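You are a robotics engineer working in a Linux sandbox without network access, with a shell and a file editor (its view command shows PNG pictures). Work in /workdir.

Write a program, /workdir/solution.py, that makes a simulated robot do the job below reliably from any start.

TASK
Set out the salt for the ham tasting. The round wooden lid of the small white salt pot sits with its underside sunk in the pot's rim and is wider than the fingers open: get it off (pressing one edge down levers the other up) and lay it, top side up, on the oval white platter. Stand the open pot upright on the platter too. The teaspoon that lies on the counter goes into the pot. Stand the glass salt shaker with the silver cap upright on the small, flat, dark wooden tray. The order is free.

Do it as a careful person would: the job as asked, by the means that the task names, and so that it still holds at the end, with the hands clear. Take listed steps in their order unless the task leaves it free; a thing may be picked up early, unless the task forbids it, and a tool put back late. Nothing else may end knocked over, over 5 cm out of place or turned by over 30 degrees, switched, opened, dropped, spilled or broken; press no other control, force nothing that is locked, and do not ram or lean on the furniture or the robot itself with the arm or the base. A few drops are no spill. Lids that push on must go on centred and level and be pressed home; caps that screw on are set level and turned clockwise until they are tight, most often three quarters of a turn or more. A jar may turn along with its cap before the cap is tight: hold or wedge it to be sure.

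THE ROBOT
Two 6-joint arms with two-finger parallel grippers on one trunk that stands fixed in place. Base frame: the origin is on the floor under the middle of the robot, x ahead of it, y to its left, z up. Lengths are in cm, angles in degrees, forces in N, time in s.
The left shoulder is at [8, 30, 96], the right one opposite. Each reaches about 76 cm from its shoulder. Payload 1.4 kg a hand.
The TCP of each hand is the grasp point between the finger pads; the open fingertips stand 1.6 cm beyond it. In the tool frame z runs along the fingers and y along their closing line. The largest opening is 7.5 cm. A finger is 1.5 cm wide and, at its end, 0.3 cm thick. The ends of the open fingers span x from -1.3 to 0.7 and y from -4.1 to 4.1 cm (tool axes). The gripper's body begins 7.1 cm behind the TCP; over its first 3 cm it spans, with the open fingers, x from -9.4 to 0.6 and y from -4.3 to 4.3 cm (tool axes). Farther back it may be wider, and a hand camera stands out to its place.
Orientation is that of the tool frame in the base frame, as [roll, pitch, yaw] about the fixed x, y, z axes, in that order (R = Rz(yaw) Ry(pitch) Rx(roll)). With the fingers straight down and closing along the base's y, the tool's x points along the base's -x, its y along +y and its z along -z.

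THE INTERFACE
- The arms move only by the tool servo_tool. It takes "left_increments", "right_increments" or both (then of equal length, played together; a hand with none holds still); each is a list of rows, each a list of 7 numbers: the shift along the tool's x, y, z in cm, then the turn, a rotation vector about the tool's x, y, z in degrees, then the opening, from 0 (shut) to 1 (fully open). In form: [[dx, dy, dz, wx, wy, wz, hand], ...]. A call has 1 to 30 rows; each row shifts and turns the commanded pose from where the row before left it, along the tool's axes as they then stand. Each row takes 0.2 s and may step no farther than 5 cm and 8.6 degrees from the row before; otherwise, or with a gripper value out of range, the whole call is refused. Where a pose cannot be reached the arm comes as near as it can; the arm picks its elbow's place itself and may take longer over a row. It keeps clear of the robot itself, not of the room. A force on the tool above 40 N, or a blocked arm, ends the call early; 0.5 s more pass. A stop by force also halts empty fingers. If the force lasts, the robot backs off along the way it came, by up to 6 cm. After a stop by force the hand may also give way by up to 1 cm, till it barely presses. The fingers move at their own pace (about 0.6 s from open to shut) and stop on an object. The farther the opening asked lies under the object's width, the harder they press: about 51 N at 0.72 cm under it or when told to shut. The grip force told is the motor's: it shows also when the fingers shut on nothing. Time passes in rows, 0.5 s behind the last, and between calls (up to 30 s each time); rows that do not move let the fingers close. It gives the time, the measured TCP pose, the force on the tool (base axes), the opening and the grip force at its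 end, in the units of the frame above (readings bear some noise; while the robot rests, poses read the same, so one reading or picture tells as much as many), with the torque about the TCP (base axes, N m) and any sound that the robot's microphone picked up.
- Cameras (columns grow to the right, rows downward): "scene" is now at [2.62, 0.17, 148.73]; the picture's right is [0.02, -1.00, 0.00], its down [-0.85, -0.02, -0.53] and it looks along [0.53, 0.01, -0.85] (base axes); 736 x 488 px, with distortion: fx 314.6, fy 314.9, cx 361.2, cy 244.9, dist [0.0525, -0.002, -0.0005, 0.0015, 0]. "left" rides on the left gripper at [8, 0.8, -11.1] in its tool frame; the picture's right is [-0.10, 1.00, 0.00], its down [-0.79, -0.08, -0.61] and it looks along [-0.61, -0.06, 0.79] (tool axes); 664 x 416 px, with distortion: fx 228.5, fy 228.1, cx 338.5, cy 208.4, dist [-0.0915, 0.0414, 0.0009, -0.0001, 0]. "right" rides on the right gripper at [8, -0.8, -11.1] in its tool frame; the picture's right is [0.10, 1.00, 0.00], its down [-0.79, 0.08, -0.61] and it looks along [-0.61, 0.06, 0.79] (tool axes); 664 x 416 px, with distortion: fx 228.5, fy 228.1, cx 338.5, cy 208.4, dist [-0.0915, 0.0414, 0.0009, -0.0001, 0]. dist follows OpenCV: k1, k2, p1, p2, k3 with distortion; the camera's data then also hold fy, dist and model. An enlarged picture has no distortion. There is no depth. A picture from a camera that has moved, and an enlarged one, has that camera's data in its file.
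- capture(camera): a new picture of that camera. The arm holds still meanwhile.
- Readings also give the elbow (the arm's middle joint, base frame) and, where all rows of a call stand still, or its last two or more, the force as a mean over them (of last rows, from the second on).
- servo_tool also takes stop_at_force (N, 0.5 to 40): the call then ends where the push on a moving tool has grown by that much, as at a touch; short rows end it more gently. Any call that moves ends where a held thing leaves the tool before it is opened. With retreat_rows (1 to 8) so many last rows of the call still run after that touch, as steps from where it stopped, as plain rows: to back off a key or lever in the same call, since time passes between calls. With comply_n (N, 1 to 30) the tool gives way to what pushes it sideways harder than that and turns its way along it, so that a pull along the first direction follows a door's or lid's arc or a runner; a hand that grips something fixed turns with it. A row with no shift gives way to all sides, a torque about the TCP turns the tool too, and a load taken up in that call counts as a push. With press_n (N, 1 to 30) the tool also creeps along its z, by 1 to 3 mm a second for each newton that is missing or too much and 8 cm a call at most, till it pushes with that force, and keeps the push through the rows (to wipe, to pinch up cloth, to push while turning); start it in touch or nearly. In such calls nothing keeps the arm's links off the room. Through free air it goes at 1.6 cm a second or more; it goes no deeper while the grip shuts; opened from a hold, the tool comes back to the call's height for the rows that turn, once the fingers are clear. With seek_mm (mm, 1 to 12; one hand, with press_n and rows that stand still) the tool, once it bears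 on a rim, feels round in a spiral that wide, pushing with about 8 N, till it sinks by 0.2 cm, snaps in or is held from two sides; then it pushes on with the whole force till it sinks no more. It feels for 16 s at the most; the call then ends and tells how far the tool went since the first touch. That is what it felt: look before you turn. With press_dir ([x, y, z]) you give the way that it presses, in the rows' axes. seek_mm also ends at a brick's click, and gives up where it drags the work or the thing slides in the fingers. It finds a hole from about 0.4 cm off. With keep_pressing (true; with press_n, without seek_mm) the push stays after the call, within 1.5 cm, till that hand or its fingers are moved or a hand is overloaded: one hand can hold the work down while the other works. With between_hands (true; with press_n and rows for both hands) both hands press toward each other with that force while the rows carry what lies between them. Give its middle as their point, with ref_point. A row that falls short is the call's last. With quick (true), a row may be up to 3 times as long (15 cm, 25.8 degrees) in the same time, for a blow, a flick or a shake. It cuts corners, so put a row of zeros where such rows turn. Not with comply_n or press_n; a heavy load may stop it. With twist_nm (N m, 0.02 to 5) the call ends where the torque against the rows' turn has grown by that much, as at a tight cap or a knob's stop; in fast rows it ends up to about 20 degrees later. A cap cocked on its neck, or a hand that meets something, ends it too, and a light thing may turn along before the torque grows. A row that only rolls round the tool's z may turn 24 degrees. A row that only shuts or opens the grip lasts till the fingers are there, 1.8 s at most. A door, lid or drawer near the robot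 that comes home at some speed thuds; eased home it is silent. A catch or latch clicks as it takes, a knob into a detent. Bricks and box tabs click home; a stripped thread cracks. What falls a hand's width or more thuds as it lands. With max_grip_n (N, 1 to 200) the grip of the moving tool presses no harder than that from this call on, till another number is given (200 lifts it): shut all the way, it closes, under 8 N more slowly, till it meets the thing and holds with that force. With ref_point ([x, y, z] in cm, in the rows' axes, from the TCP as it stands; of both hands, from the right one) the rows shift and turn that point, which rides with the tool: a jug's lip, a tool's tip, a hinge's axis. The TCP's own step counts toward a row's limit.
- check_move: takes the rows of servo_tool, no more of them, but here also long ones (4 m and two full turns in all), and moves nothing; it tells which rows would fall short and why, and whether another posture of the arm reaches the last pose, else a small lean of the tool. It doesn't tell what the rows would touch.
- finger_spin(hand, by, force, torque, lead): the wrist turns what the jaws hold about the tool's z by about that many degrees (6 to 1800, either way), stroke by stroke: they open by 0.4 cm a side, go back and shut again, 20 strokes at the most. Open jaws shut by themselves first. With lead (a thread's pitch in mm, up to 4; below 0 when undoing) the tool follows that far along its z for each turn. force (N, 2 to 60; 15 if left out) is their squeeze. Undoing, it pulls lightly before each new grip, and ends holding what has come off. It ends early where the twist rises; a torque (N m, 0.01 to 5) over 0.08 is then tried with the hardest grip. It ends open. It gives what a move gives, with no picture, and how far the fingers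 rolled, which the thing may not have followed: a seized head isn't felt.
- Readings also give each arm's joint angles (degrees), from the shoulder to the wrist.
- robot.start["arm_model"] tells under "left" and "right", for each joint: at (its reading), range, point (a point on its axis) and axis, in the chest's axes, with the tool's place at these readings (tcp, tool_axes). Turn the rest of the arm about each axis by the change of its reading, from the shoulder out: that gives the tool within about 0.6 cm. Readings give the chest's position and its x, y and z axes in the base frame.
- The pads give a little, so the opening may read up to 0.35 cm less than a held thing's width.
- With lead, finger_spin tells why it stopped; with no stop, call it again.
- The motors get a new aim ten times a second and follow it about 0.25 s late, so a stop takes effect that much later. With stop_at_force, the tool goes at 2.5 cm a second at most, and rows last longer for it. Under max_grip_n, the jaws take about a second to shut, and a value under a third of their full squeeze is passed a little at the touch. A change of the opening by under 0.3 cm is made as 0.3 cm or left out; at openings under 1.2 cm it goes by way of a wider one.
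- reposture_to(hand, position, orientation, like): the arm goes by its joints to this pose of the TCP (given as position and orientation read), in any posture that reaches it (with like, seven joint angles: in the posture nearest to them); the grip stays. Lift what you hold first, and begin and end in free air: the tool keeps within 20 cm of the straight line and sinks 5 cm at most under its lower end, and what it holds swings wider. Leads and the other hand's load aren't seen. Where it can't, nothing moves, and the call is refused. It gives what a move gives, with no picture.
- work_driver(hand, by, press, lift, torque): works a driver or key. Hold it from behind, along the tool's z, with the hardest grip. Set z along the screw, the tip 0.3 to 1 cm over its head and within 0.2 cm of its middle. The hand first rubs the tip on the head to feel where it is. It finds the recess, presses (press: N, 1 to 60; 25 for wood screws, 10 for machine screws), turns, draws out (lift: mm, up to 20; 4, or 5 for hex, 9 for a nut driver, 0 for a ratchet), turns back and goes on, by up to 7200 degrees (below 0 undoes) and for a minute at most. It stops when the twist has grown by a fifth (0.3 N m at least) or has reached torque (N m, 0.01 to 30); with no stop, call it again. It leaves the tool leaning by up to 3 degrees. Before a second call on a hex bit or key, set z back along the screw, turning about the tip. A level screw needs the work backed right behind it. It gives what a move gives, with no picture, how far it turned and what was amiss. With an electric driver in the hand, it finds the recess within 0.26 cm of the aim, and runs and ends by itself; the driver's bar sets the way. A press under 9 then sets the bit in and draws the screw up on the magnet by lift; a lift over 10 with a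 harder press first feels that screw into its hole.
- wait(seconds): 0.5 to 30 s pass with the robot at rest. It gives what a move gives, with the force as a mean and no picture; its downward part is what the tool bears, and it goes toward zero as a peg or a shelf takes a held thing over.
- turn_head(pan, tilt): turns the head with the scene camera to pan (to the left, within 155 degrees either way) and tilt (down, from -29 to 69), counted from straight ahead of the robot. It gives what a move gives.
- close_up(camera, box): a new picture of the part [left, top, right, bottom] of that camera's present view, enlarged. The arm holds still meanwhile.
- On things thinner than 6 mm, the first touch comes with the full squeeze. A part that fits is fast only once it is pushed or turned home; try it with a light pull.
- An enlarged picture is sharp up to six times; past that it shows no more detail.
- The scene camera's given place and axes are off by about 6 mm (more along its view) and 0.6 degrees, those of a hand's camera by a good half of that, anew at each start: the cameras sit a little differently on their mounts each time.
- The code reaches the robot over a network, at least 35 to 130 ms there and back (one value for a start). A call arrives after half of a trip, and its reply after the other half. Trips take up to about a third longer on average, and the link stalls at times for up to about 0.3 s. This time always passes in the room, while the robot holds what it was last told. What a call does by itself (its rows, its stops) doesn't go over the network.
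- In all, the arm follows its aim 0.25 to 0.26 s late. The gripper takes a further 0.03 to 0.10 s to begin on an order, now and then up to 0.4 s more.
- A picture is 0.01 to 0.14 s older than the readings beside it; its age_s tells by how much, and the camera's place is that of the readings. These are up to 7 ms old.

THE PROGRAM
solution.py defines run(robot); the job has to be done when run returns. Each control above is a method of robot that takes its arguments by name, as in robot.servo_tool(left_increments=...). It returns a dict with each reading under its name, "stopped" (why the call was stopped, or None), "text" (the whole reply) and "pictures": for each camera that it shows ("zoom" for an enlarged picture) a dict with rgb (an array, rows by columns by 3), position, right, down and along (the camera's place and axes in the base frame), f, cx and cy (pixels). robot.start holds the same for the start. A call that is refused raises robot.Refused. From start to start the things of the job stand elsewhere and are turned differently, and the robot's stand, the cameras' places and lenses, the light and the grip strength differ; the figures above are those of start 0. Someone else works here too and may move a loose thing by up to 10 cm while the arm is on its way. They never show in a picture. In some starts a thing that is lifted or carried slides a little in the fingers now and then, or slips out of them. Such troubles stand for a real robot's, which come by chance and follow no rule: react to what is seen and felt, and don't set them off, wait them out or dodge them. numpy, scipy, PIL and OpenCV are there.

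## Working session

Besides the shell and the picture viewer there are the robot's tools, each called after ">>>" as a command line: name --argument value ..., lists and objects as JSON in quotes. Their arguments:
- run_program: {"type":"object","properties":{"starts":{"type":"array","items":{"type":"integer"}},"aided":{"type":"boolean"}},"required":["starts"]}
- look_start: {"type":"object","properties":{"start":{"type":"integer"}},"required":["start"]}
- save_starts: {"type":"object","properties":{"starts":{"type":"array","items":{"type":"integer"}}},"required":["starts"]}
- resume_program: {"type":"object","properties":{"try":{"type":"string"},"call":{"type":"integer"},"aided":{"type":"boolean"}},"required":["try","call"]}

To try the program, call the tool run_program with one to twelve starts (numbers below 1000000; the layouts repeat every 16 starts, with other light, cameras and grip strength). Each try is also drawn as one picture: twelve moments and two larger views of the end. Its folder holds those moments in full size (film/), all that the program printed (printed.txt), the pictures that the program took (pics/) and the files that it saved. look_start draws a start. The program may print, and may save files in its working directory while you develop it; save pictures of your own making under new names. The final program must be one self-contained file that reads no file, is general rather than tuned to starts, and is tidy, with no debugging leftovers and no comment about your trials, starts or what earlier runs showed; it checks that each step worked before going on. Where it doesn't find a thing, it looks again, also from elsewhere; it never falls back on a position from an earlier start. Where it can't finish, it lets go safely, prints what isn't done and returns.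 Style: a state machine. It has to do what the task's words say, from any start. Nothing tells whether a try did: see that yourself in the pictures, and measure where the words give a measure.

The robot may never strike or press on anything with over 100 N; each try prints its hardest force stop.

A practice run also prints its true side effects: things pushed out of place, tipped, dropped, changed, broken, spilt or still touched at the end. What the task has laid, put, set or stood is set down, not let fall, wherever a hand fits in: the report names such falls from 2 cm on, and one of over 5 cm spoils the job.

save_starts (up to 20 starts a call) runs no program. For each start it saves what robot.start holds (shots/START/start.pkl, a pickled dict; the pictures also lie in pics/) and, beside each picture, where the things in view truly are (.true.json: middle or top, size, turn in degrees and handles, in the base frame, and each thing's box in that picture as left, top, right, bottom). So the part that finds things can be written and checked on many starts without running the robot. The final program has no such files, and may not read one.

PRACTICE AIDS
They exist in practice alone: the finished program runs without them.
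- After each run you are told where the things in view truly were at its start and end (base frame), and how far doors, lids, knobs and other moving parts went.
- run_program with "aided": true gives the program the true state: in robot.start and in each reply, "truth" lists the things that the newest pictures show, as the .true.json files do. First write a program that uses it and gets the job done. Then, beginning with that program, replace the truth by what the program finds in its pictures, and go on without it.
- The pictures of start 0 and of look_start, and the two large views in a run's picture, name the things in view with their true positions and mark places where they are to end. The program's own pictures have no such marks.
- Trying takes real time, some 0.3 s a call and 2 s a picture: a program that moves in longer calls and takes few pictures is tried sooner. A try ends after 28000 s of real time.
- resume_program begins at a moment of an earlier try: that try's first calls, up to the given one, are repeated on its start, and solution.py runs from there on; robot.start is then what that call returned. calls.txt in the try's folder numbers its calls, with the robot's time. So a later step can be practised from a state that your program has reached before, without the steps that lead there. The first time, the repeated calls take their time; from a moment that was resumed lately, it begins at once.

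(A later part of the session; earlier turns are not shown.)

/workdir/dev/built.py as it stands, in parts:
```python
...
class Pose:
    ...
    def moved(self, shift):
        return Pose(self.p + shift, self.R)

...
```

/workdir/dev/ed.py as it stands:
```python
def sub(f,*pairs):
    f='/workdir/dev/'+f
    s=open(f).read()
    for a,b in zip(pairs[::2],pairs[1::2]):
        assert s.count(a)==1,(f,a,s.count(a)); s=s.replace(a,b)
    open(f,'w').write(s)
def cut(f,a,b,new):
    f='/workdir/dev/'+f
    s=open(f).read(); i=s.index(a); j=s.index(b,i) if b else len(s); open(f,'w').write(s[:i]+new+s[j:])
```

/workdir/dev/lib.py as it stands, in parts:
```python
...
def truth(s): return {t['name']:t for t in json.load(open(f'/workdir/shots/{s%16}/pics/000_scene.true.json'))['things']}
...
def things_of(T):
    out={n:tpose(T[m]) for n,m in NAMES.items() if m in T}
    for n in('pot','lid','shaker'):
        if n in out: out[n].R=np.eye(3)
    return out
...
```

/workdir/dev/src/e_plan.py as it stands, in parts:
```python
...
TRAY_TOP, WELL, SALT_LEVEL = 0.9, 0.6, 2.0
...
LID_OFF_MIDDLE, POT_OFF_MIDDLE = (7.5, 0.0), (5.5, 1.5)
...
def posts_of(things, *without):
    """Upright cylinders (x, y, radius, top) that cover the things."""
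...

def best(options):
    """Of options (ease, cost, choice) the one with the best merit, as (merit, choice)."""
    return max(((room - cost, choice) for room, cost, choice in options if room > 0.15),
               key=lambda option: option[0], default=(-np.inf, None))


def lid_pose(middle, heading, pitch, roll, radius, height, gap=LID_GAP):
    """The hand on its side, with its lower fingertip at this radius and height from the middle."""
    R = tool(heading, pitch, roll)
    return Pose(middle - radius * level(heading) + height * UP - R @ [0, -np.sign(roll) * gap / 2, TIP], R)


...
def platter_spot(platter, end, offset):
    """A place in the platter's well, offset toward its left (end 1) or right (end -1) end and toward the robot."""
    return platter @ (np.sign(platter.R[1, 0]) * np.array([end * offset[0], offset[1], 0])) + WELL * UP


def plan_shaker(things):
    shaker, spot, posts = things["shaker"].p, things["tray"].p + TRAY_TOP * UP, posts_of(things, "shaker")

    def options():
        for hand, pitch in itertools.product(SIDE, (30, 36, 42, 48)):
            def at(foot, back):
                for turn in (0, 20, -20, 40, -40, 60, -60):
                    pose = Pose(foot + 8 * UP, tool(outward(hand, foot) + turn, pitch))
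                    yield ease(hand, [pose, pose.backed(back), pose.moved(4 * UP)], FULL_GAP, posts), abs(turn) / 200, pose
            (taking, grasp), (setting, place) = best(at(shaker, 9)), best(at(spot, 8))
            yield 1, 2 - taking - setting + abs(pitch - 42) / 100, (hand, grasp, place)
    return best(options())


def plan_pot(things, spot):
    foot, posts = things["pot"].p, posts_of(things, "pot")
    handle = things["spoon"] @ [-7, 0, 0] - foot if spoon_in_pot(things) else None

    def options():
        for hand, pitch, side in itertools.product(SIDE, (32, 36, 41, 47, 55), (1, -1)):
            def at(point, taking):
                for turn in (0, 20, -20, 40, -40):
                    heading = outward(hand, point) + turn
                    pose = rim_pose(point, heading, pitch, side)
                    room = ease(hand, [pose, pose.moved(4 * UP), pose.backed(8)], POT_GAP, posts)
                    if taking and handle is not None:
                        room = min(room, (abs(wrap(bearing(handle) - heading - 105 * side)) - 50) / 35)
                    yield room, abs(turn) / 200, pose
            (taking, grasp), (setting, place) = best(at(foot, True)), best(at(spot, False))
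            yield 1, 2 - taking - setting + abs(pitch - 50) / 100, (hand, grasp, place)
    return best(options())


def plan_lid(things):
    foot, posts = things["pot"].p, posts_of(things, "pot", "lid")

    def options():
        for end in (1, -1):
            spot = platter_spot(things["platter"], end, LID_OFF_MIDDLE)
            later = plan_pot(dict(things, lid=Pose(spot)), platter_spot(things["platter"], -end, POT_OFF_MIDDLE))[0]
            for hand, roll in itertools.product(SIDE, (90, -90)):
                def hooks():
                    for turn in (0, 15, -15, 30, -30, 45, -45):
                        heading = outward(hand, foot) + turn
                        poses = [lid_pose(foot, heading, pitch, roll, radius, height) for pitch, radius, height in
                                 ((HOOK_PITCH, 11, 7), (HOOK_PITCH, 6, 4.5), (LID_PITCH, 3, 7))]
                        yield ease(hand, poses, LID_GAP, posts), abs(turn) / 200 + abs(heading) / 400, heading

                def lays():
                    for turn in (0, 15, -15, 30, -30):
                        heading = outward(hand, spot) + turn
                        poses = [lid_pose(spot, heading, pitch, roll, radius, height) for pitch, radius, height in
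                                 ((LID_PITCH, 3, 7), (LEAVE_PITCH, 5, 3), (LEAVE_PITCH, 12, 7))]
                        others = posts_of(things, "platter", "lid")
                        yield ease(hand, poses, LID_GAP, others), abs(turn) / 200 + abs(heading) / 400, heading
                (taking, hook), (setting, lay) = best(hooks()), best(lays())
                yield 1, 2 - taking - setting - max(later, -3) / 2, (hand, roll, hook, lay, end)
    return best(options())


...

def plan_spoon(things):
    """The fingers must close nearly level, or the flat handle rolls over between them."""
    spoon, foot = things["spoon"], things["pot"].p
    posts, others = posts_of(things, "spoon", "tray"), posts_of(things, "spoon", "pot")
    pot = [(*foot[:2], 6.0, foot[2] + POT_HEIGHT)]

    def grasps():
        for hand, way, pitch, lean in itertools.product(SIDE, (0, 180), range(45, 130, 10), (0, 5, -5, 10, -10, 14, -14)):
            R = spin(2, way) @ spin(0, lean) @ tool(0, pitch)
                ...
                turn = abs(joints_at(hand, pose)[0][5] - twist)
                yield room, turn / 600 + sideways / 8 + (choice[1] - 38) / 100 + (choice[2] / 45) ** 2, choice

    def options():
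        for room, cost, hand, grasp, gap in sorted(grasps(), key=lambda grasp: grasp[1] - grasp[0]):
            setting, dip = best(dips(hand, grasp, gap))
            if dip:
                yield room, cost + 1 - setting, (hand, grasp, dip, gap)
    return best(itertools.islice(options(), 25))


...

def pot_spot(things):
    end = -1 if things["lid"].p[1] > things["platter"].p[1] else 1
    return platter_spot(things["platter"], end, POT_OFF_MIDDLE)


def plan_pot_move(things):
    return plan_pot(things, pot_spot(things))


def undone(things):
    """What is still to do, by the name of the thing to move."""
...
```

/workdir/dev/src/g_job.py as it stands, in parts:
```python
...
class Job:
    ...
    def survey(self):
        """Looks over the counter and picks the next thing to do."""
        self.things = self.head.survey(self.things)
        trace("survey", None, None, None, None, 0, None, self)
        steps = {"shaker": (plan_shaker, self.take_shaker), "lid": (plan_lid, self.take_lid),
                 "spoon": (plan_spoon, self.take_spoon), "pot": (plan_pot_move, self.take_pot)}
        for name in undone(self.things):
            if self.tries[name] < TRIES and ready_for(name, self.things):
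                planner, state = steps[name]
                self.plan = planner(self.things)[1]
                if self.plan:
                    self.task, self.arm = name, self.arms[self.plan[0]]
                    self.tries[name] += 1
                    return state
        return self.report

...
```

```bash
cd /workdir/dev; python - <<'E'
from ed import *
cut('src/e_plan.py','def best(options):','def lid_pose','''def best(options, rank=0):
    """Of options (ease, cost, choice) the best one or, by its rank, a close runner-up, as (merit, choice)."""
    usable = [(room - cost, choice) for room, cost, choice in options if room > 0.15 and cost < np.inf]
    usable.sort(key=lambda option: -option[0])
    close = [option for option in usable if option[0] > usable[0][0] - 0.5]
    return close[rank % len(close)] if close else (-np.inf, None)


''')
sub('src/e_plan.py','def plan_shaker(things):','def plan_shaker(things, rank=0):',
'''abs(pitch - 42) / 100, (hand, grasp, place)
    return best(options())''','''abs(pitch - 42) / 100, (hand, grasp, place)
    return best(options(), rank)''',
'def plan_pot(things, spot):\n    foot, posts = things["pot"].p, posts_of(things, "pot")','def plan_pot(things, rank=0):\n    foot, spot, posts = things["pot"].p, pot_spot(things), posts_of(things, "pot")',
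'''abs(pitch - 50) / 100, (hand, grasp, place)
    return best(options())''','''abs(pitch - 50) / 100, (hand, grasp, place)
    return best(options(), rank)''',
'def plan_lid(things):','def plan_lid(things, rank=0):',
'plan_pot(dict(things, lid=Pose(spot)), platter_spot(things["platter"], -end, POT_OFF_MIDDLE))[0]','plan_pot(dict(things, lid=Pose(spot)))[0]',
'(hand, roll, hook, lay, end)\n    return best(options())','(hand, roll, hook, lay, end)\n    return best(options(), rank)',
'def plan_spoon(things):','def plan_spoon(things, rank=0):',
'return best(itertools.islice(options(), 25))','return best(itertools.islice(options(), 25), 4 * rank)',
'''def pot_spot(things):
    end = -1 if things["lid"].p[1] > things["platter"].p[1] else 1
    return platter_spot(things["platter"], end, POT_OFF_MIDDLE)


def plan_pot_move(things):
    return plan_pot(things, pot_spot(things))


''','',
'def plan_shaker(','''def pot_spot(things):
    """The pot's place on the platter, toward the end where the lid is not."""
    end = -1 if things["lid"].p[1] > things["platter"].p[1] else 1
    return platter_spot(things["platter"], end, POT_OFF_MIDDLE)


def plan_shaker(''')
sub('src/g_job.py','plan_pot_move','plan_pot',
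'"""Looks over the counter and picks the next thing to do."""','"""Looks over the counter and picks the next thing to do; what keeps failing is tried later and differently."""',
'for name in undone(self.things):','for name in sorted(undone(self.things), key=lambda name: self.tries[name] // 3):',
'planner(self.things)[1]','planner(self.things, max(0, self.tries[name] - 1))[1]')
E
cat > p8.py <<'E'
from lib import *
for s in range(0,16,2):
    th=things_of(truth(s)); th['spoon']=Pose([*th['spoon'].p[:2],90],th['spoon'].R); o=[]
    o.append([ '%s%.2f'%(p[0][0],m) for m,p in (plan_shaker(th,r) for r in range(4))]); th['shaker']=th['tray'].moved(TRAY_TOP*UP)
    L=[plan_lid(th,r) for r in range(4)]; o.append(['%s%d%+d %.2f'%(p[0][0],p[1],p[4],m) for m,p in L])
    th['lid']=Pose(platter_spot(th['platter'],L[0][1][4],LID_OFF_MIDDLE))
    o.append(['%s%.2f'%(p[0][0],m) for m,p in (plan_spoon(th,r) for r in range(3))]); del th['spoon']
    o.append(['%s%.2f'%(p[0][0],m) for m,p in (plan_pot(th,r) for r in range(4))]); print(s,' | '.join(', '.join(x) for x in o))
E
python p8.py
```

```text
0 r1.00, r0.94, r0.94, r0.88 | l90-1 1.04, l-90-1 1.04, r90-1 0.71, r-90-1 0.64 | l0.75, l0.64, l0.54 | l0.21, l0.16, l-0.04, l-0.09
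2 r1.00, r0.94, r0.94, r0.88 | l-90-1 1.05, l90-1 1.05, r90-1 1.04, r-90-1 1.04 | r0.75, l0.65, l0.55 | l0.45, l0.41, l0.40, l0.32
4 r1.00, r0.94, r0.94, r0.88 | l90+1 1.05, r90+1 1.01, r-90+1 1.01, l-90+1 0.97 | l0.75, l0.70, l0.58 | r0.41, r0.39, r0.27, r0.19
6 r1.00, r0.94, r0.94, r0.88 | l90+1 1.03, r90+1 1.01, r-90+1 0.98, l-90+1 0.96 | r0.76, r0.58, r0.36 | r0.39, r0.38, r0.21, r0.19
8 r1.00, r0.94, r0.94, r0.88 | r90+1 1.07, r-90+1 0.96, l-90+1 0.88, r90-1 0.87 | r0.82, r0.62, r0.55 | r0.44, r0.39, r0.35, r0.31
10 r1.00, r0.94, r0.94, r0.88 | r90+1 1.02, r90-1 1.00, r-90-1 1.00, r-90+1 0.60 | r0.97, r0.83, r0.71 | r0.19, r0.01, r-0.02, r-0.06
12 r0.94, r0.88, r0.94, r0.88 | l90-1 1.05, l-90-1 1.05, l90+1 0.64, r90-1 0.63 | l0.85, l0.77, l0.62 | l0.22, l0.16, l-0.04, l-0.05
14 r1.00, r0.94, r0.94, r0.88 | r90+1 1.03, r-90+1 0.92, r90-1 0.89, r-90-1 0.89 | r0.64, r0.48, r0.28 | r0.31, r0.10, r0.03, r-0.04
```

>>> run_program --starts '[52,53,54,55,56,57,58,59,60,61,62,63]' --aided true

```text
start 52: the program ran to its end; ended at 286 s after 163 calls; force stops 0; side effects: none; picture: runs/028_start52/film.png
truly, at the start (base frame, cm): salt bowl lid middle [45.0, 13.1, 96.4], turned -90.0 degrees; serving platter middle [64.5, -3.9, 91.4], turned -90.0 degrees; teaspoon middle [39.9, -2.2, 90.7], turned 35.0 degrees; salt bowl middle [45.0, 13.1, 93.0], turned -90.0 degrees; salt shaker middle [39.4, -12.8, 96.1], turned -5.0 degrees; mill tray middle [50.1, -33.4, 90.4], turned 34.0 degrees; hob four zone key middle [40.8, 48.8, 90.6], slid to -0.0 (shut 0.0, open 0.2); hob three zone key middle [40.8, 52.8, 90.6], slid to -0.0 (shut 0.0, open 0.2); hob two zone key middle [40.8, 56.8, 90.6], slid to -0.0 (shut 0.0, open 0.2); hob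 one zone key middle [40.8, 60.8, 90.6], slid to -0.0 (shut 0.0, open 0.2); salt shaker cap middle [39.4, -12.8, 102.6], turned -5.0 degrees; hob top drawer middle [54.3, 62.0, 71.1], slid to 0.0 (shut 0.0, open 41.0)
truly, at the end (base frame, cm): salt bowl lid middle [64.4, 3.4, 91.7], turned -75.0 degrees; serving platter middle [64.5, -3.9, 91.4], turned -90.0 degrees; teaspoon middle [62.4, -13.8, 95.9], turned 70.0 degrees; salt bowl middle [63.5, -9.2, 93.6], turned -97.0 degrees; salt shaker middle [50.4, -33.2, 97.0], turned -35.0 degrees; mill tray middle [50.1, -33.4, 90.4], turned 34.0 degrees; hob four zone key middle [40.8, 48.8, 90.6], slid to -0.0 (shut 0.0, open 0.2); salt shaker cap middle [50.4, -33.2, 103.5], turned -35.0 degrees
truly, parts that move: hob four zone key slides from 0 (shut) to 2 (open) mm: -0 at the start, -0 to -0 on the way, -0 at the end; hob three zone key slides from 0 (shut) to 2 (open) mm: -0 at the start, -0 to -0 on the way, -0 at the end; hob two zone key slides from 0 (shut) to 2 (open) mm: -0 at the start, -0 to -0 on the way, -0 at the end; hob one zone key slides from 0 (shut) to 2 (open) mm: -0 at the start, -0 to -0 on the way, -0 at the end; hob top drawer slides from 0 (shut) to 410 (open) mm: 0 at the start, 0 to 0 on the way, 0 at the end; hob plus key slides from 0 (shut) to 2 (open) mm: -0 at the start, -0 to -0 on the way, -0 at the end; hob minus key slides from 0 (shut) to 2 (open) mm: -0 at the start, -0 to -0 on the way, -0 at the end; hob power key slides from 0 (shut) to 2 (open) mm: -0 at the start, -0 to -0 on the way, -0 at the end

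start 53: the program ran to its end; ended at 268 s after 166 calls; force stops 0; side effects: none; picture: runs/028_start53/film.png
truly, at the start (base frame, cm): salt bowl lid middle [46.9, 32.0, 96.4], turned -90.0 degrees; serving platter middle [66.4, 15.0, 91.4], turned -90.0 degrees; teaspoon middle [45.7, 18.5, 90.7], turned -135.0 degrees; salt bowl middle [46.9, 32.0, 93.0], turned -90.0 degrees; salt shaker middle [45.0, 3.3, 96.1], turned 64.0 degrees; mill tray middle [57.1, -14.3, 90.4], turned -18.0 degrees; hob four zone key middle [45.8, 73.8, 90.6], slid to -0.0 (shut 0.0, open 0.2); hob three zone key middle [45.8, 77.8, 90.6], slid to -0.0 (shut 0.0, open 0.2); hob two zone key middle [45.8, 81.8, 90.6], slid to -0.0 (shut 0.0, open 0.2); hob one zone key middle [45.8, 85.8, 90.6], slid to -0.0 (shut 0.0, open 0.2); hob plus key middle [45.8, 91.8, 90.6], slid to -0.0 (shut 0.0, open 0.2); salt shaker cap middle [45.0, 3.3, 102.6], turned 64.0 degrees; hob minus key middle [45.8, 95.8, 90.6], slid to -0.0 (shut 0.0, open 0.2); hob power key middle [45.8, 99.8, 90.6], slid to -0.0 (shut 0.0, open 0.2)
truly, at the end (base frame, cm): salt bowl lid middle [66.5, 6.7, 91.8], turned -117.0 degrees; serving platter middle [66.4, 15.0, 91.4], turned -89.0 degrees; teaspoon middle [65.3, 17.4, 95.4], turned 142.0 degrees; salt bowl middle [64.0, 19.2, 93.6], turned -125.0 degrees; salt shaker middle [57.4, -14.3, 97.0], turned 40.0 degrees; mill tray middle [57.1, -14.3, 90.4], turned -18.0 degrees; hob four zone key middle [45.8, 73.8, 90.6], slid to -0.0 (shut 0.0, open 0.2)
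truly, parts that move: hob four zone key slides from 0 (shut) to 2 (open) mm: -0 at the start, -0 to -0 on the way, -0 at the end; hob three zone key slides from 0 (shut) to 2 (open) mm: -0 at the start, -0 to -0 on the way, -0 at the end; hob two zone key slides from 0 (shut) to 2 (open) mm: -0 at the start, -0 to -0 on the way, -0 at the end; hob one zone key slides from 0 (shut) to 2 (open) mm: -0 at the start, -0 to -0 on the way, -0 at the end; hob plus key slides from 0 (shut) to 2 (open) mm: -0 at the start, -0 to -0 on the way, -0 at the end; hob minus key slides from 0 (shut) to 2 (open) mm: -0 at the start, -0 to -0 on the way, -0 at the end; hob power key slides from 0 (shut) to 2 (open) mm: -0 at the start, -0 to -0 on the way, -0 at the end; linen top drawer slides from 0 (shut) to 410 (open) mm: 0 at the start, 0 to 0 on the way, 0 at the end

start 54: the program ran to its end; ended at 284 s after 165 calls; force stops 0; side effects: none; picture: runs/028_start54/film.png
truly, at the start (base frame, cm): salt bowl lid middle [45.6, 12.0, 96.4], turned -90.0 degrees; serving platter middle [65.1, -5.0, 91.4], turned -90.0 degrees; teaspoon middle [46.8, -6.9, 90.7], turned -77.0 degrees; salt bowl middle [45.6, 12.0, 93.0], turned -90.0 degrees; salt shaker middle [42.4, -26.2, 96.1], turned 138.0 degrees; mill tray middle [57.9, -30.8, 90.4], turned 165.0 degrees; salt shaker cap middle [42.4, -26.2, 102.6], turned 138.0 degrees; hob four zone key middle [45.8, 53.8, 90.6], slid to -0.0 (shut 0.0, open 0.2); hob three zone key middle [45.8, 57.8, 90.6], slid to -0.0 (shut 0.0, open 0.2)
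truly, at the end (base frame, cm): salt bowl lid middle [64.5, 2.3, 91.7], turned -75.0 degrees; serving platter middle [65.1, -5.1, 91.4], turned -91.0 degrees; teaspoon middle [66.3, -8.1, 95.5], turned -125.0 degrees; salt bowl middle [64.6, -10.0, 93.6], turned -94.0 degrees; salt shaker middle [58.2, -30.9, 97.0], turned 132.0 degrees; mill tray middle [57.9, -30.8, 90.4], turned 165.0 degrees; hob four zone key middle [45.8, 53.8, 90.6], slid to -0.0 (shut 0.0, open 0.2); hob three zone key middle [45.8, 57.8, 90.6], slid to -0.0 (shut 0.0, open 0.2); hob two zone key middle [45.8, 61.8, 90.6], slid to -0.0 (shut 0.0, open 0.2); salt shaker cap middle [58.2, -30.9, 103.5], turned 132.0 degrees
truly, parts that move: hob four zone key slides from 0 (shut) to 2 (open) mm: -0 at the start, -0 to -0 on the way, -0 at the end; hob three zone key slides from 0 (shut) to 2 (open) mm: -0 at the start, -0 to -0 on the way, -0 at the end; hob two zone key slides from 0 (shut) to 2 (open) mm: -0 at the start, -0 to -0 on the way, -0 at the end; hob one zone key slides from 0 (shut) to 2 (open) mm: -0 at the start, -0 to -0 on the way, -0 at the end; hob plus key slides from 0 (shut) to 2 (open) mm: -0 at the start, -0 to -0 on the way, -0 at the end; hob minus key slides from 0 (shut) to 2 (open) mm: -0 at the start, -0 to -0 on the way, -0 at the end; linen top drawer slides from 0 (shut) to 410 (open) mm: 0 at the start, 0 to 0 on the way, 0 at the end

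start 55: the program ran to its end; ended at 315 s after 192 calls; force stops 0; side effects: mill tray was pushed out of place; picture: runs/028_start55/film.png
truly, at the start (base frame, cm): salt bowl lid middle [43.5, 22.0, 96.4], turned -90.0 degrees; serving platter middle [63.0, 5.0, 91.4], turned -90.0 degrees; teaspoon middle [43.3, 3.9, 90.7], turned -44.0 degrees; salt bowl middle [43.5, 22.0, 93.0], turned -90.0 degrees; salt shaker middle [45.8, -7.6, 96.1], turned 57.0 degrees; mill tray middle [65.2, -22.5, 90.4], turned -1.0 degrees; salt shaker cap middle [45.8, -7.6, 102.6], turned 57.0 degrees; hob four zone key middle [45.8, 63.8, 90.6], slid to -0.0 (shut 0.0, open 0.2)
truly, at the end (base frame, cm): salt bowl lid middle [62.4, -1.9, 91.7], turned -105.0 degrees; serving platter middle [62.9, 5.2, 91.4], turned -88.0 degrees; teaspoon middle [64.4, 11.4, 95.5], turned -149.0 degrees; salt bowl middle [61.8, 10.4, 93.6], turned -117.0 degrees; salt shaker middle [71.0, -24.7, 97.0], turned 37.0 degrees; mill tray middle [70.6, -25.0, 90.4], turned 14.0 degrees; hob four zone key middle [45.8, 63.8, 90.6], slid to -0.0 (shut 0.0, open 0.2); hob three zone key middle [45.8, 67.8, 90.6], slid to -0.0 (shut 0.0, open 0.2)
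truly, parts that move: hob four zone key slides from 0 (shut) to 2 (open) mm: -0 at the start, -0 to -0 on the way, -0 at the end; hob three zone key slides from 0 (shut) to 2 (open) mm: -0 at the start, -0 to -0 on the way, -0 at the end; linen top drawer slides from 0 (shut) to 410 (open) mm: 0 at the start, 0 to 0 on the way, 0 at the end; tap lever turns from 0 (shut) to 60 (open) degrees: 0 at the start, 0 to 0 on the way, 0 at the end; tap spout turns from 0 (shut) to 55 (open) degrees: 0 at the start, 0 to 0 on the way, 0 at the end

start 56: the program ran to its end; ended at 269 s after 167 calls; force stops 0; side effects: none; picture: runs/028_start56/film.png
truly, at the start (base frame, cm): salt bowl lid middle [45.0, 1.6, 96.4], turned -90.0 degrees; serving platter middle [64.5, -15.4, 91.4], turned -90.0 degrees; teaspoon middle [43.0, -14.8, 90.7], turned -45.0 degrees; salt bowl middle [45.0, 1.6, 93.0], turned -90.0 degrees; salt shaker middle [37.8, -27.6, 96.1], turned 64.0 degrees; mill tray middle [53.0, -38.4, 90.4], turned 0.0 degrees; salt shaker cap middle [37.8, -27.6, 102.6], turned 64.0 degrees; hob four zone key middle [40.8, 53.8, 90.6], slid to -0.0 (shut 0.0, open 0.2); hob three zone key middle [40.8, 57.8, 90.6], slid to -0.0 (shut 0.0, open 0.2); hob two zone key middle [40.8, 61.8, 90.6], slid to -0.0 (shut 0.0, open 0.2); hob top drawer middle [54.3, 67.0, 71.1], slid to 0.0 (shut 0.0, open 41.0)
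truly, at the end (base frame, cm): salt bowl lid middle [66.0, -8.1, 91.8], turned -110.0 degrees; serving platter middle [64.5, -15.4, 91.4], turned -90.0 degrees; teaspoon middle [66.2, -19.7, 95.5], turned -149.0 degrees; salt bowl middle [63.8, -21.0, 93.6], turned -103.0 degrees; salt shaker middle [53.2, -38.5, 97.0], turned 49.0 degrees; mill tray middle [53.0, -38.4, 90.4], turned 0.0 degrees; hob four zone key middle [40.8, 53.8, 90.6], slid to -0.0 (shut 0.0, open 0.2); hob three zone key middle [40.8, 57.8, 90.6], slid to -0.0 (shut 0.0, open 0.2); hob two zone key middle [40.8, 61.8, 90.6], slid to -0.0 (shut 0.0, open 0.2); hob one zone key middle [40.8, 65.8, 90.6], slid to -0.0 (shut 0.0, open 0.2); salt shaker cap middle [53.2, -38.5, 103.5], turned 49.0 degrees; hob plus key middle [40.8, 71.8, 90.6], slid to -0.0 (shut 0.0, open 0.2); hob minus key middle [40.8, 75.8, 90.6], slid to -0.0 (shut 0.0, open 0.2)
truly, parts that move: hob four zone key slides from 0 (shut) to 2 (open) mm: -0 at the start, -0 to -0 on the way, -0 at the end; hob three zone key slides from 0 (shut) to 2 (open) mm: -0 at the start, -0 to -0 on the way, -0 at the end; hob two zone key slides from 0 (shut) to 2 (open) mm: -0 at the start, -0 to -0 on the way, -0 at the end; hob top drawer slides from 0 (shut) to 410 (open) mm: 0 at the start, 0 to 0 on the way, 0 at the end; hob one zone key slides from 0 (shut) to 2 (open) mm: -0 at the start, -0 to -0 on the way, -0 at the end; hob plus key slides from 0 (shut) to 2 (open) mm: -0 at the start, -0 to -0 on the way, -0 at the end; hob minus key slides from 0 (shut) to 2 (open) mm: -0 at the start, -0 to -0 on the way, -0 at the end; linen top drawer slides from 0 (shut) to 410 (open) mm: 0 at the start, 0 to 0 on the way, 0 at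 the end

start 57: the program ran to its end; ended at 380 s after 225 calls; force stops 0; side effects: none; picture: runs/028_start57/film.png
truly, at the start (base frame, cm): salt bowl lid middle [40.0, 16.1, 96.4], turned -90.0 degrees; serving platter middle [59.5, -0.9, 91.4], turned -90.0 degrees; teaspoon middle [37.1, -11.3, 90.7], turned -157.0 degrees; salt bowl middle [40.0, 16.1, 93.0], turned -90.0 degrees; salt shaker middle [41.2, -20.1, 96.1], turned -15.0 degrees; mill tray middle [58.9, -33.0, 90.4], turned 52.0 degrees; hob four zone key middle [35.8, 53.8, 90.6], slid to -0.0 (shut 0.0, open 0.2); hob three zone key middle [35.8, 57.8, 90.6], slid to -0.0 (shut 0.0, open 0.2); salt shaker cap middle [41.2, -20.1, 102.6], turned -15.0 degrees; hob two zone key middle [35.8, 61.8, 90.6], slid to -0.0 (shut 0.0, open 0.2); hob one zone key middle [35.8, 65.8, 90.6], slid to -0.0 (shut 0.0, open 0.2); spoon rest middle [71.3, 28.5, 91.0], turned -90.0 degrees
truly, at the end (base frame, cm): salt bowl lid middle [59.5, -8.1, 91.7], turned -119.0 degrees; serving platter middle [59.4, -0.7, 91.4], turned -88.0 degrees; teaspoon middle [60.5, 5.3, 95.4], turned -148.0 degrees; salt bowl middle [58.8, 4.2, 93.6], turned -121.0 degrees; salt shaker middle [59.4, -33.0, 97.0], turned -34.0 degrees; mill tray middle [58.9, -33.0, 90.4], turned 52.0 degrees; hob four zone key middle [35.8, 53.8, 90.6], slid to -0.0 (shut 0.0, open 0.2); hob three zone key middle [35.8, 57.8, 90.6], slid to -0.0 (shut 0.0, open 0.2); hob two zone key middle [35.8, 61.8, 90.6], slid to -0.0 (shut 0.0, open 0.2); hob one zone key middle [35.8, 65.8, 90.6], slid to -0.0 (shut 0.0, open 0.2); salt shaker cap middle [59.4, -33.0, 103.5], turned -34.0 degrees
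truly, parts that move: hob four zone key slides from 0 (shut) to 2 (open) mm: -0 at the start, -0 to -0 on the way, -0 at the end; hob three zone key slides from 0 (shut) to 2 (open) mm: -0 at the start, -0 to -0 on the way, -0 at the end; hob two zone key slides from 0 (shut) to 2 (open) mm: -0 at the start, -0 to -0 on the way, -0 at the end; hob one zone key slides from 0 (shut) to 2 (open) mm: -0 at the start, -0 to -0 on the way, -0 at the end; hob plus key slides from 0 (shut) to 2 (open) mm: -0 at the start, -0 to -0 on the way, -0 at the end; hob minus key slides from 0 (shut) to 2 (open) mm: -0 at the start, -0 to -0 on the way, -0 at the end; hob power key slides from 0 (shut) to 2 (open) mm: -0 at the start, -0 to -0 on the way, -0 at the end; linen top drawer slides from 0 (shut) to 410 (open) mm: 0 at the start, 0 to 0 on the way, 0 at the end

start 58: the program ran to its end; ended at 268 s after 163 calls; force stops 0; side effects: none; picture: runs/028_start58/film.png
truly, at the start (base frame, cm): salt bowl lid middle [50.0, -11.9, 96.4], turned -90.0 degrees; serving platter middle [69.5, -28.9, 91.4], turned -90.0 degrees; teaspoon middle [48.6, -33.5, 90.7], turned 160.0 degrees; salt bowl middle [50.0, -11.9, 93.0], turned -90.0 degrees; salt shaker middle [43.2, -43.1, 96.1], turned 95.0 degrees; mill tray middle [48.5, -55.2, 90.4], turned -71.0 degrees; hob four zone key middle [45.8, 33.8, 90.6], slid to -0.0 (shut 0.0, open 0.2); hob one zone key middle [45.8, 45.8, 90.6], slid to -0.0 (shut 0.0, open 0.2); hob plus key middle [45.8, 51.8, 90.6], slid to -0.0 (shut 0.0, open 0.2); hob minus key middle [45.8, 55.8, 90.6], slid to -0.0 (shut 0.0, open 0.2); hob top drawer middle [59.3, 47.0, 71.1], slid to 0.0 (shut 0.0, open 41.0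); linen top drawer middle [56.9, -28.5, 58.0], slid to 0.0 (shut 0.0, open 41.0)
truly, at the end (base frame, cm): salt bowl lid middle [70.8, -21.7, 91.7], turned -107.0 degrees; serving platter middle [69.5, -28.9, 91.4], turned -90.0 degrees; teaspoon middle [70.5, -33.0, 95.6], turned -150.0 degrees; salt bowl middle [68.0, -34.4, 93.6], turned -81.0 degrees; salt shaker middle [48.8, -55.4, 97.0], turned 84.0 degrees; mill tray middle [48.5, -55.2, 90.4], turned -71.0 degrees; salt shaker cap middle [48.8, -55.4, 103.5], turned 84.0 degrees; hob one zone key middle [45.8, 45.8, 90.6], slid to -0.0 (shut 0.0, open 0.2); hob plus key middle [45.8, 51.8, 90.6], slid to -0.0 (shut 0.0, open 0.2); hob two zone key middle [45.8, 41.8, 90.6], slid to -0.0 (shut 0.0, open 0.2); hob minus key middle [45.8, 55.8, 90.6], slid to -0.0 (shut 0.0, open 0.2); hob three zone key middle [45.8, 37.8, 90.6], slid to -0.0 (shut 0.0, open 0.2); hob power key middle [45.8, 59.8, 90.6], slid to -0.0 (shut 0.0, open 0.2); hob four zone key middle [45.8, 33.8, 90.6], slid to -0.0 (shut 0.0, open 0.2)
truly, parts that move: hob four zone key slides from 0 (shut) to 2 (open) mm: -0 at the start, -0 to -0 on the way, -0 at the end; hob one zone key slides from 0 (shut) to 2 (open) mm: -0 at the start, -0 to -0 on the way, -0 at the end; hob plus key slides from 0 (shut) to 2 (open) mm: -0 at the start, -0 to -0 on the way, -0 at the end; hob minus key slides from 0 (shut) to 2 (open) mm: -0 at the start, -0 to -0 on the way, -0 at the end; hob top drawer slides from 0 (shut) to 410 (open) mm: 0 at the start, 0 to 0 on the way, 0 at the end; linen top drawer slides from 0 (shut) to 410 (open) mm: 0 at the start, 0 to 0 on the way, 0 at the end; hob two zone key slides from 0 (shut) to 2 (open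) mm: -0 at the start, -0 to -0 on the way, -0 at the end; hob three zone key slides from 0 (shut) to 2 (open) mm: -0 at the start, -0 to -0 on the way, -0 at the end

start 59: the program ran to its end; ended at 277 s after 166 calls; force stops 0; side effects: none; picture: runs/028_start59/film.png
truly, at the start (base frame, cm): salt bowl lid middle [50.0, -0.5, 96.4], turned -90.0 degrees; serving platter middle [69.5, -17.5, 91.4], turned -90.0 degrees; teaspoon middle [43.3, -16.5, 90.7], turned 78.0 degrees; salt bowl middle [50.0, -0.5, 93.0], turned -90.0 degrees; salt shaker middle [47.0, -29.9, 96.1], turned -91.0 degrees; mill tray middle [58.0, -40.5, 90.4], turned 0.0 degrees; hob four zone key middle [45.8, 53.8, 90.6], slid to -0.0 (shut 0.0, open 0.2); linen top drawer middle [56.9, -8.5, 58.0], slid to 0.0 (shut 0.0, open 41.0)
truly, at the end (base frame, cm): salt bowl lid middle [69.7, -10.5, 91.6], turned -102.0 degrees; serving platter middle [69.5, -17.5, 91.4], turned -90.0 degrees; teaspoon middle [70.8, -25.7, 95.6], turned 124.0 degrees; salt bowl middle [68.2, -23.2, 93.6], turned -72.0 degrees; salt shaker middle [58.6, -40.9, 97.0], turned -103.0 degrees; mill tray middle [58.0, -40.5, 90.4], turned 0.0 degrees; hob four zone key middle [45.8, 53.8, 90.6], slid to -0.0 (shut 0.0, open 0.2); hob three zone key middle [45.8, 57.8, 90.6], slid to -0.0 (shut 0.0, open 0.2); hob two zone key middle [45.8, 61.8, 90.6], slid to -0.0 (shut 0.0, open 0.2); hob one zone key middle [45.8, 65.8, 90.6], slid to -0.0 (shut 0.0, open 0.2); salt shaker cap middle [58.6, -40.9, 103.5], turned -103.0 degrees; hob plus key middle [45.8, 71.8, 90.6], slid to -0.0 (shut 0.0, open 0.2)
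truly, parts that move: hob four zone key slides from 0 (shut) to 2 (open) mm: -0 at the start, -0 to -0 on the way, -0 at the end; linen top drawer slides from 0 (shut) to 410 (open) mm: 0 at the start, 0 to 0 on the way, 0 at the end; hob three zone key slides from 0 (shut) to 2 (open) mm: -0 at the start, -0 to -0 on the way, -0 at the end; hob two zone key slides from 0 (shut) to 2 (open) mm: -0 at the start, -0 to -0 on the way, -0 at the end; hob one zone key slides from 0 (shut) to 2 (open) mm: -0 at the start, -0 to -0 on the way, -0 at the end; hob plus key slides from 0 (shut) to 2 (open) mm: -0 at the start, -0 to -0 on the way, -0 at the end; hob minus key slides from 0 (shut) to 2 (open) mm: -0 at the start, -0 to -0 on the way, -0 at the end; tap lever turns from 0 (shut) to 60 (open) degrees: 0 at the start, 0 to 0 on the way, 0 at the end

start 60: the program ran to its end; ended at 283 s after 169 calls; force stops 0; side effects: none; picture: runs/028_start60/film.png
truly, at the start (base frame, cm): salt bowl lid middle [50.0, 28.2, 96.4], turned -90.0 degrees; serving platter middle [69.5, 11.2, 91.4], turned -90.0 degrees; teaspoon middle [45.8, 11.1, 90.7], turned 64.0 degrees; salt bowl middle [50.0, 28.2, 93.0], turned -90.0 degrees; salt shaker middle [43.6, -14.0, 96.1], turned -13.0 degrees; mill tray middle [63.5, -15.2, 90.4], turned -15.0 degrees; salt shaker cap middle [43.6, -14.0, 102.6], turned -13.0 degrees; hob two zone key middle [45.8, 71.8, 90.6], slid to -0.0 (shut 0.0, open 0.2)
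truly, at the end (base frame, cm): salt bowl lid middle [69.0, 3.8, 91.7], turned -107.0 degrees; serving platter middle [69.5, 11.3, 91.4], turned -89.0 degrees; teaspoon middle [70.3, 15.2, 95.4], turned 130.0 degrees; salt bowl middle [68.6, 16.8, 93.6], turned -137.0 degrees; salt shaker middle [63.6, -15.2, 97.0], turned -21.0 degrees; mill tray middle [63.5, -15.2, 90.4], turned -15.0 degrees; hob four zone key middle [45.8, 63.8, 90.6], slid to -0.0 (shut 0.0, open 0.2); hob three zone key middle [45.8, 67.8, 90.6], slid to -0.0 (shut 0.0, open 0.2); hob two zone key middle [45.8, 71.8, 90.6], slid to -0.0 (shut 0.0, open 0.2); hob one zone key middle [45.8, 75.8, 90.6], slid to -0.0 (shut 0.0, open 0.2)
truly, parts that move: hob two zone key slides from 0 (shut) to 2 (open) mm: -0 at the start, -0 to -0 on the way, -0 at the end; hob one zone key slides from 0 (shut) to 2 (open) mm: -0 at the start, -0 to -0 on the way, -0 at the end; hob four zone key slides from 0 (shut) to 2 (open) mm: -0 at the start, -0 to -0 on the way, -0 at the end; hob three zone key slides from 0 (shut) to 2 (open) mm: -0 at the start, -0 to -0 on the way, -0 at the end; linen top drawer slides from 0 (shut) to 410 (open) mm: 0 at the start, 0 to 0 on the way, 0 at the end

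start 61: the program ran to its end; ended at 331 s after 187 calls; force stops 0; side effects: none; picture: runs/028_start61/film.png
truly, at the start (base frame, cm): salt bowl lid middle [50.0, 9.9, 96.4], turned -90.0 degrees; serving platter middle [69.5, -7.1, 91.4], turned -90.0 degrees; teaspoon middle [45.4, -2.8, 90.7], turned -21.0 degrees; salt bowl middle [50.0, 9.9, 93.0], turned -90.0 degrees; salt shaker middle [43.1, -12.7, 96.1], turned -23.0 degrees; mill tray middle [46.8, -25.9, 90.4], turned 98.0 degrees; salt shaker cap middle [43.1, -12.7, 102.6], turned -23.0 degrees
truly, at the end (base frame, cm): salt bowl lid middle [70.5, 0.2, 91.7], turned -125.0 degrees; serving platter middle [69.5, -7.1, 91.4], turned -90.0 degrees; teaspoon middle [71.4, -10.1, 95.7], turned -123.0 degrees; salt bowl middle [68.2, -12.2, 93.6], turned -92.0 degrees; salt shaker middle [47.5, -25.6, 97.0], turned -41.0 degrees; mill tray middle [46.8, -25.9, 90.4], turned 98.0 degrees; salt shaker cap middle [47.5, -25.6, 103.5], turned -41.0 degrees
truly, parts that move: hob four zone key slides from 0 (shut) to 2 (open) mm: -0 at the start, -0 to -0 on the way, -0 at the end; hob three zone key slides from 0 (shut) to 2 (open) mm: -0 at the start, -0 to -0 on the way, -0 at the end; hob two zone key slides from 0 (shut) to 2 (open) mm: -0 at the start, -0 to -0 on the way, -0 at the end; hob one zone key slides from 0 (shut) to 2 (open) mm: -0 at the start, -0 to -0 on the way, -0 at the end; linen top drawer slides from 0 (shut) to 410 (open) mm: 0 at the start, 0 to 0 on the way, 0 at the end

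start 62: the program ran to its end; ended at 296 s after 168 calls; force stops 0; side effects: none; picture: runs/028_start62/film.png
truly, at the start (base frame, cm): salt bowl lid middle [50.0, -1.0, 96.4], turned -90.0 degrees; serving platter middle [69.5, -18.0, 91.4], turned -90.0 degrees; teaspoon middle [47.5, -18.0, 90.7], turned 78.0 degrees; salt bowl middle [50.0, -1.0, 93.0], turned -90.0 degrees; salt shaker middle [42.9, -31.4, 96.1], turned 7.0 degrees; mill tray middle [45.3, -47.4, 90.4], turned 61.0 degrees; hob four zone key middle [45.8, 33.8, 90.6], slid to -0.0 (shut 0.0, open 0.2); hob one zone key middle [45.8, 45.8, 90.6], slid to -0.0 (shut 0.0, open 0.2); hob plus key middle [45.8, 51.8, 90.6], slid to -0.0 (shut 0.0, open 0.2); hob minus key middle [45.8, 55.8, 90.6], slid to -0.0 (shut 0.0, open 0.2); hob top drawer middle [59.3, 47.0, 71.1], slid to 0.0 (shut 0.0, open 41.0); linen top drawer middle [56.9, -28.5, 58.0], slid to 0.0 (shut 0.0, open 41.0)
truly, at the end (base frame, cm): salt bowl lid middle [70.8, -10.5, 91.8], turned -104.0 degrees; serving platter middle [69.5, -18.0, 91.4], turned -90.0 degrees; teaspoon middle [69.9, -21.9, 95.5], turned -126.0 degrees; salt bowl middle [68.1, -23.9, 93.6], turned -81.0 degrees; salt shaker middle [45.6, -47.7, 97.0], turned -15.0 degrees; mill tray middle [45.3, -47.4, 90.4], turned 61.0 degrees; salt shaker cap middle [45.6, -47.7, 103.5], turned -15.0 degrees; hob one zone key middle [45.8, 45.8, 90.6], slid to -0.0 (shut 0.0, open 0.2); hob plus key middle [45.8, 51.8, 90.6], slid to -0.0 (shut 0.0, open 0.2); hob two zone key middle [45.8, 41.8, 90.6], slid to -0.0 (shut 0.0, open 0.2); hob minus key middle [45.8, 55.8, 90.6], slid to -0.0 (shut 0.0, open 0.2); hob three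 zone key middle [45.8, 37.8, 90.6], slid to -0.0 (shut 0.0, open 0.2); hob power key middle [45.8, 59.8, 90.6], slid to -0.0 (shut 0.0, open 0.2); hob four zone key middle [45.8, 33.8, 90.6], slid to -0.0 (shut 0.0, open 0.2)
truly, parts that move: hob four zone key slides from 0 (shut) to 2 (open) mm: -0 at the start, -0 to -0 on the way, -0 at the end; hob one zone key slides from 0 (shut) to 2 (open) mm: -0 at the start, -0 to -0 on the way, -0 at the end; hob plus key slides from 0 (shut) to 2 (open) mm: -0 at the start, -0 to -0 on the way, -0 at the end; hob minus key slides from 0 (shut) to 2 (open) mm: -0 at the start, -0 to -0 on the way, -0 at the end; hob top drawer slides from 0 (shut) to 410 (open) mm: 0 at the start, 0 to 0 on the way, 0 at the end; linen top drawer slides from 0 (shut) to 410 (open) mm: 0 at the start, 0 to 0 on the way, 0 at the end; hob two zone key slides from 0 (shut) to 2 (open) mm: -0 at the start, -0 to -0 on the way, -0 at the end; hob three zone key slides from 0 (shut) to 2 (open) mm: -0 at the start, -0 to -0 on the way, -0 at the end

start 63: the program ran to its end; ended at 277 s after 163 calls; force stops 0; side effects: none; picture: runs/028_start63/film.png
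truly, at the start (base frame, cm): salt bowl lid middle [50.0, 32.7, 96.4], turned -90.0 degrees; serving platter middle [69.5, 15.7, 91.4], turned -90.0 degrees; teaspoon middle [48.9, 15.5, 90.7], turned 64.0 degrees; salt bowl middle [50.0, 32.7, 93.0], turned -90.0 degrees; salt shaker middle [47.1, -1.6, 96.1], turned 76.0 degrees; mill tray middle [58.0, -7.3, 90.4], turned 0.0 degrees; hob four zone key middle [45.8, 83.8, 90.6], slid to -0.0 (shut 0.0, open 0.2); hob three zone key middle [45.8, 87.8, 90.6], slid to -0.0 (shut 0.0, open 0.2); salt shaker cap middle [47.1, -1.6, 102.6], turned 76.0 degrees; hob two zone key middle [45.8, 91.8, 90.6], slid to -0.0 (shut 0.0, open 0.2); hob one zone key middle [45.8, 95.8, 90.6], slid to -0.0 (shut 0.0, open 0.2); sink cupboard door middle [41.3, -39.0, 46.4], turned to 0.0 degrees (shut 0.0, open 100.0)
truly, at the end (base frame, cm): salt bowl lid middle [69.0, 8.2, 91.7], turned -109.0 degrees; serving platter middle [69.4, 15.8, 91.4], turned -89.0 degrees; teaspoon middle [70.5, 18.6, 95.6], turned 127.0 degrees; salt bowl middle [68.5, 21.0, 93.6], turned -141.0 degrees; salt shaker middle [58.4, -7.0, 97.0], turned 66.0 degrees; mill tray middle [58.0, -7.3, 90.4], turned 0.0 degrees
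truly, parts that move: hob four zone key slides from 0 (shut) to 2 (open) mm: -0 at the start, -0 to -0 on the way, -0 at the end; hob three zone key slides from 0 (shut) to 2 (open) mm: -0 at the start, -0 to -0 on the way, -0 at the end; hob two zone key slides from 0 (shut) to 2 (open) mm: -0 at the start, -0 to -0 on the way, -0 at the end; hob one zone key slides from 0 (shut) to 2 (open) mm: -0 at the start, -0 to -0 on the way, -0 at the end; sink cupboard door turns from 0 (shut) to 100 (open) degrees: 0 at the start, 0 to 0 on the way, 0 at the end; linen top drawer slides from 0 (shut) to 410 (open) mm: 0 at the start, 0 to 0 on the way, 0 at the end
```

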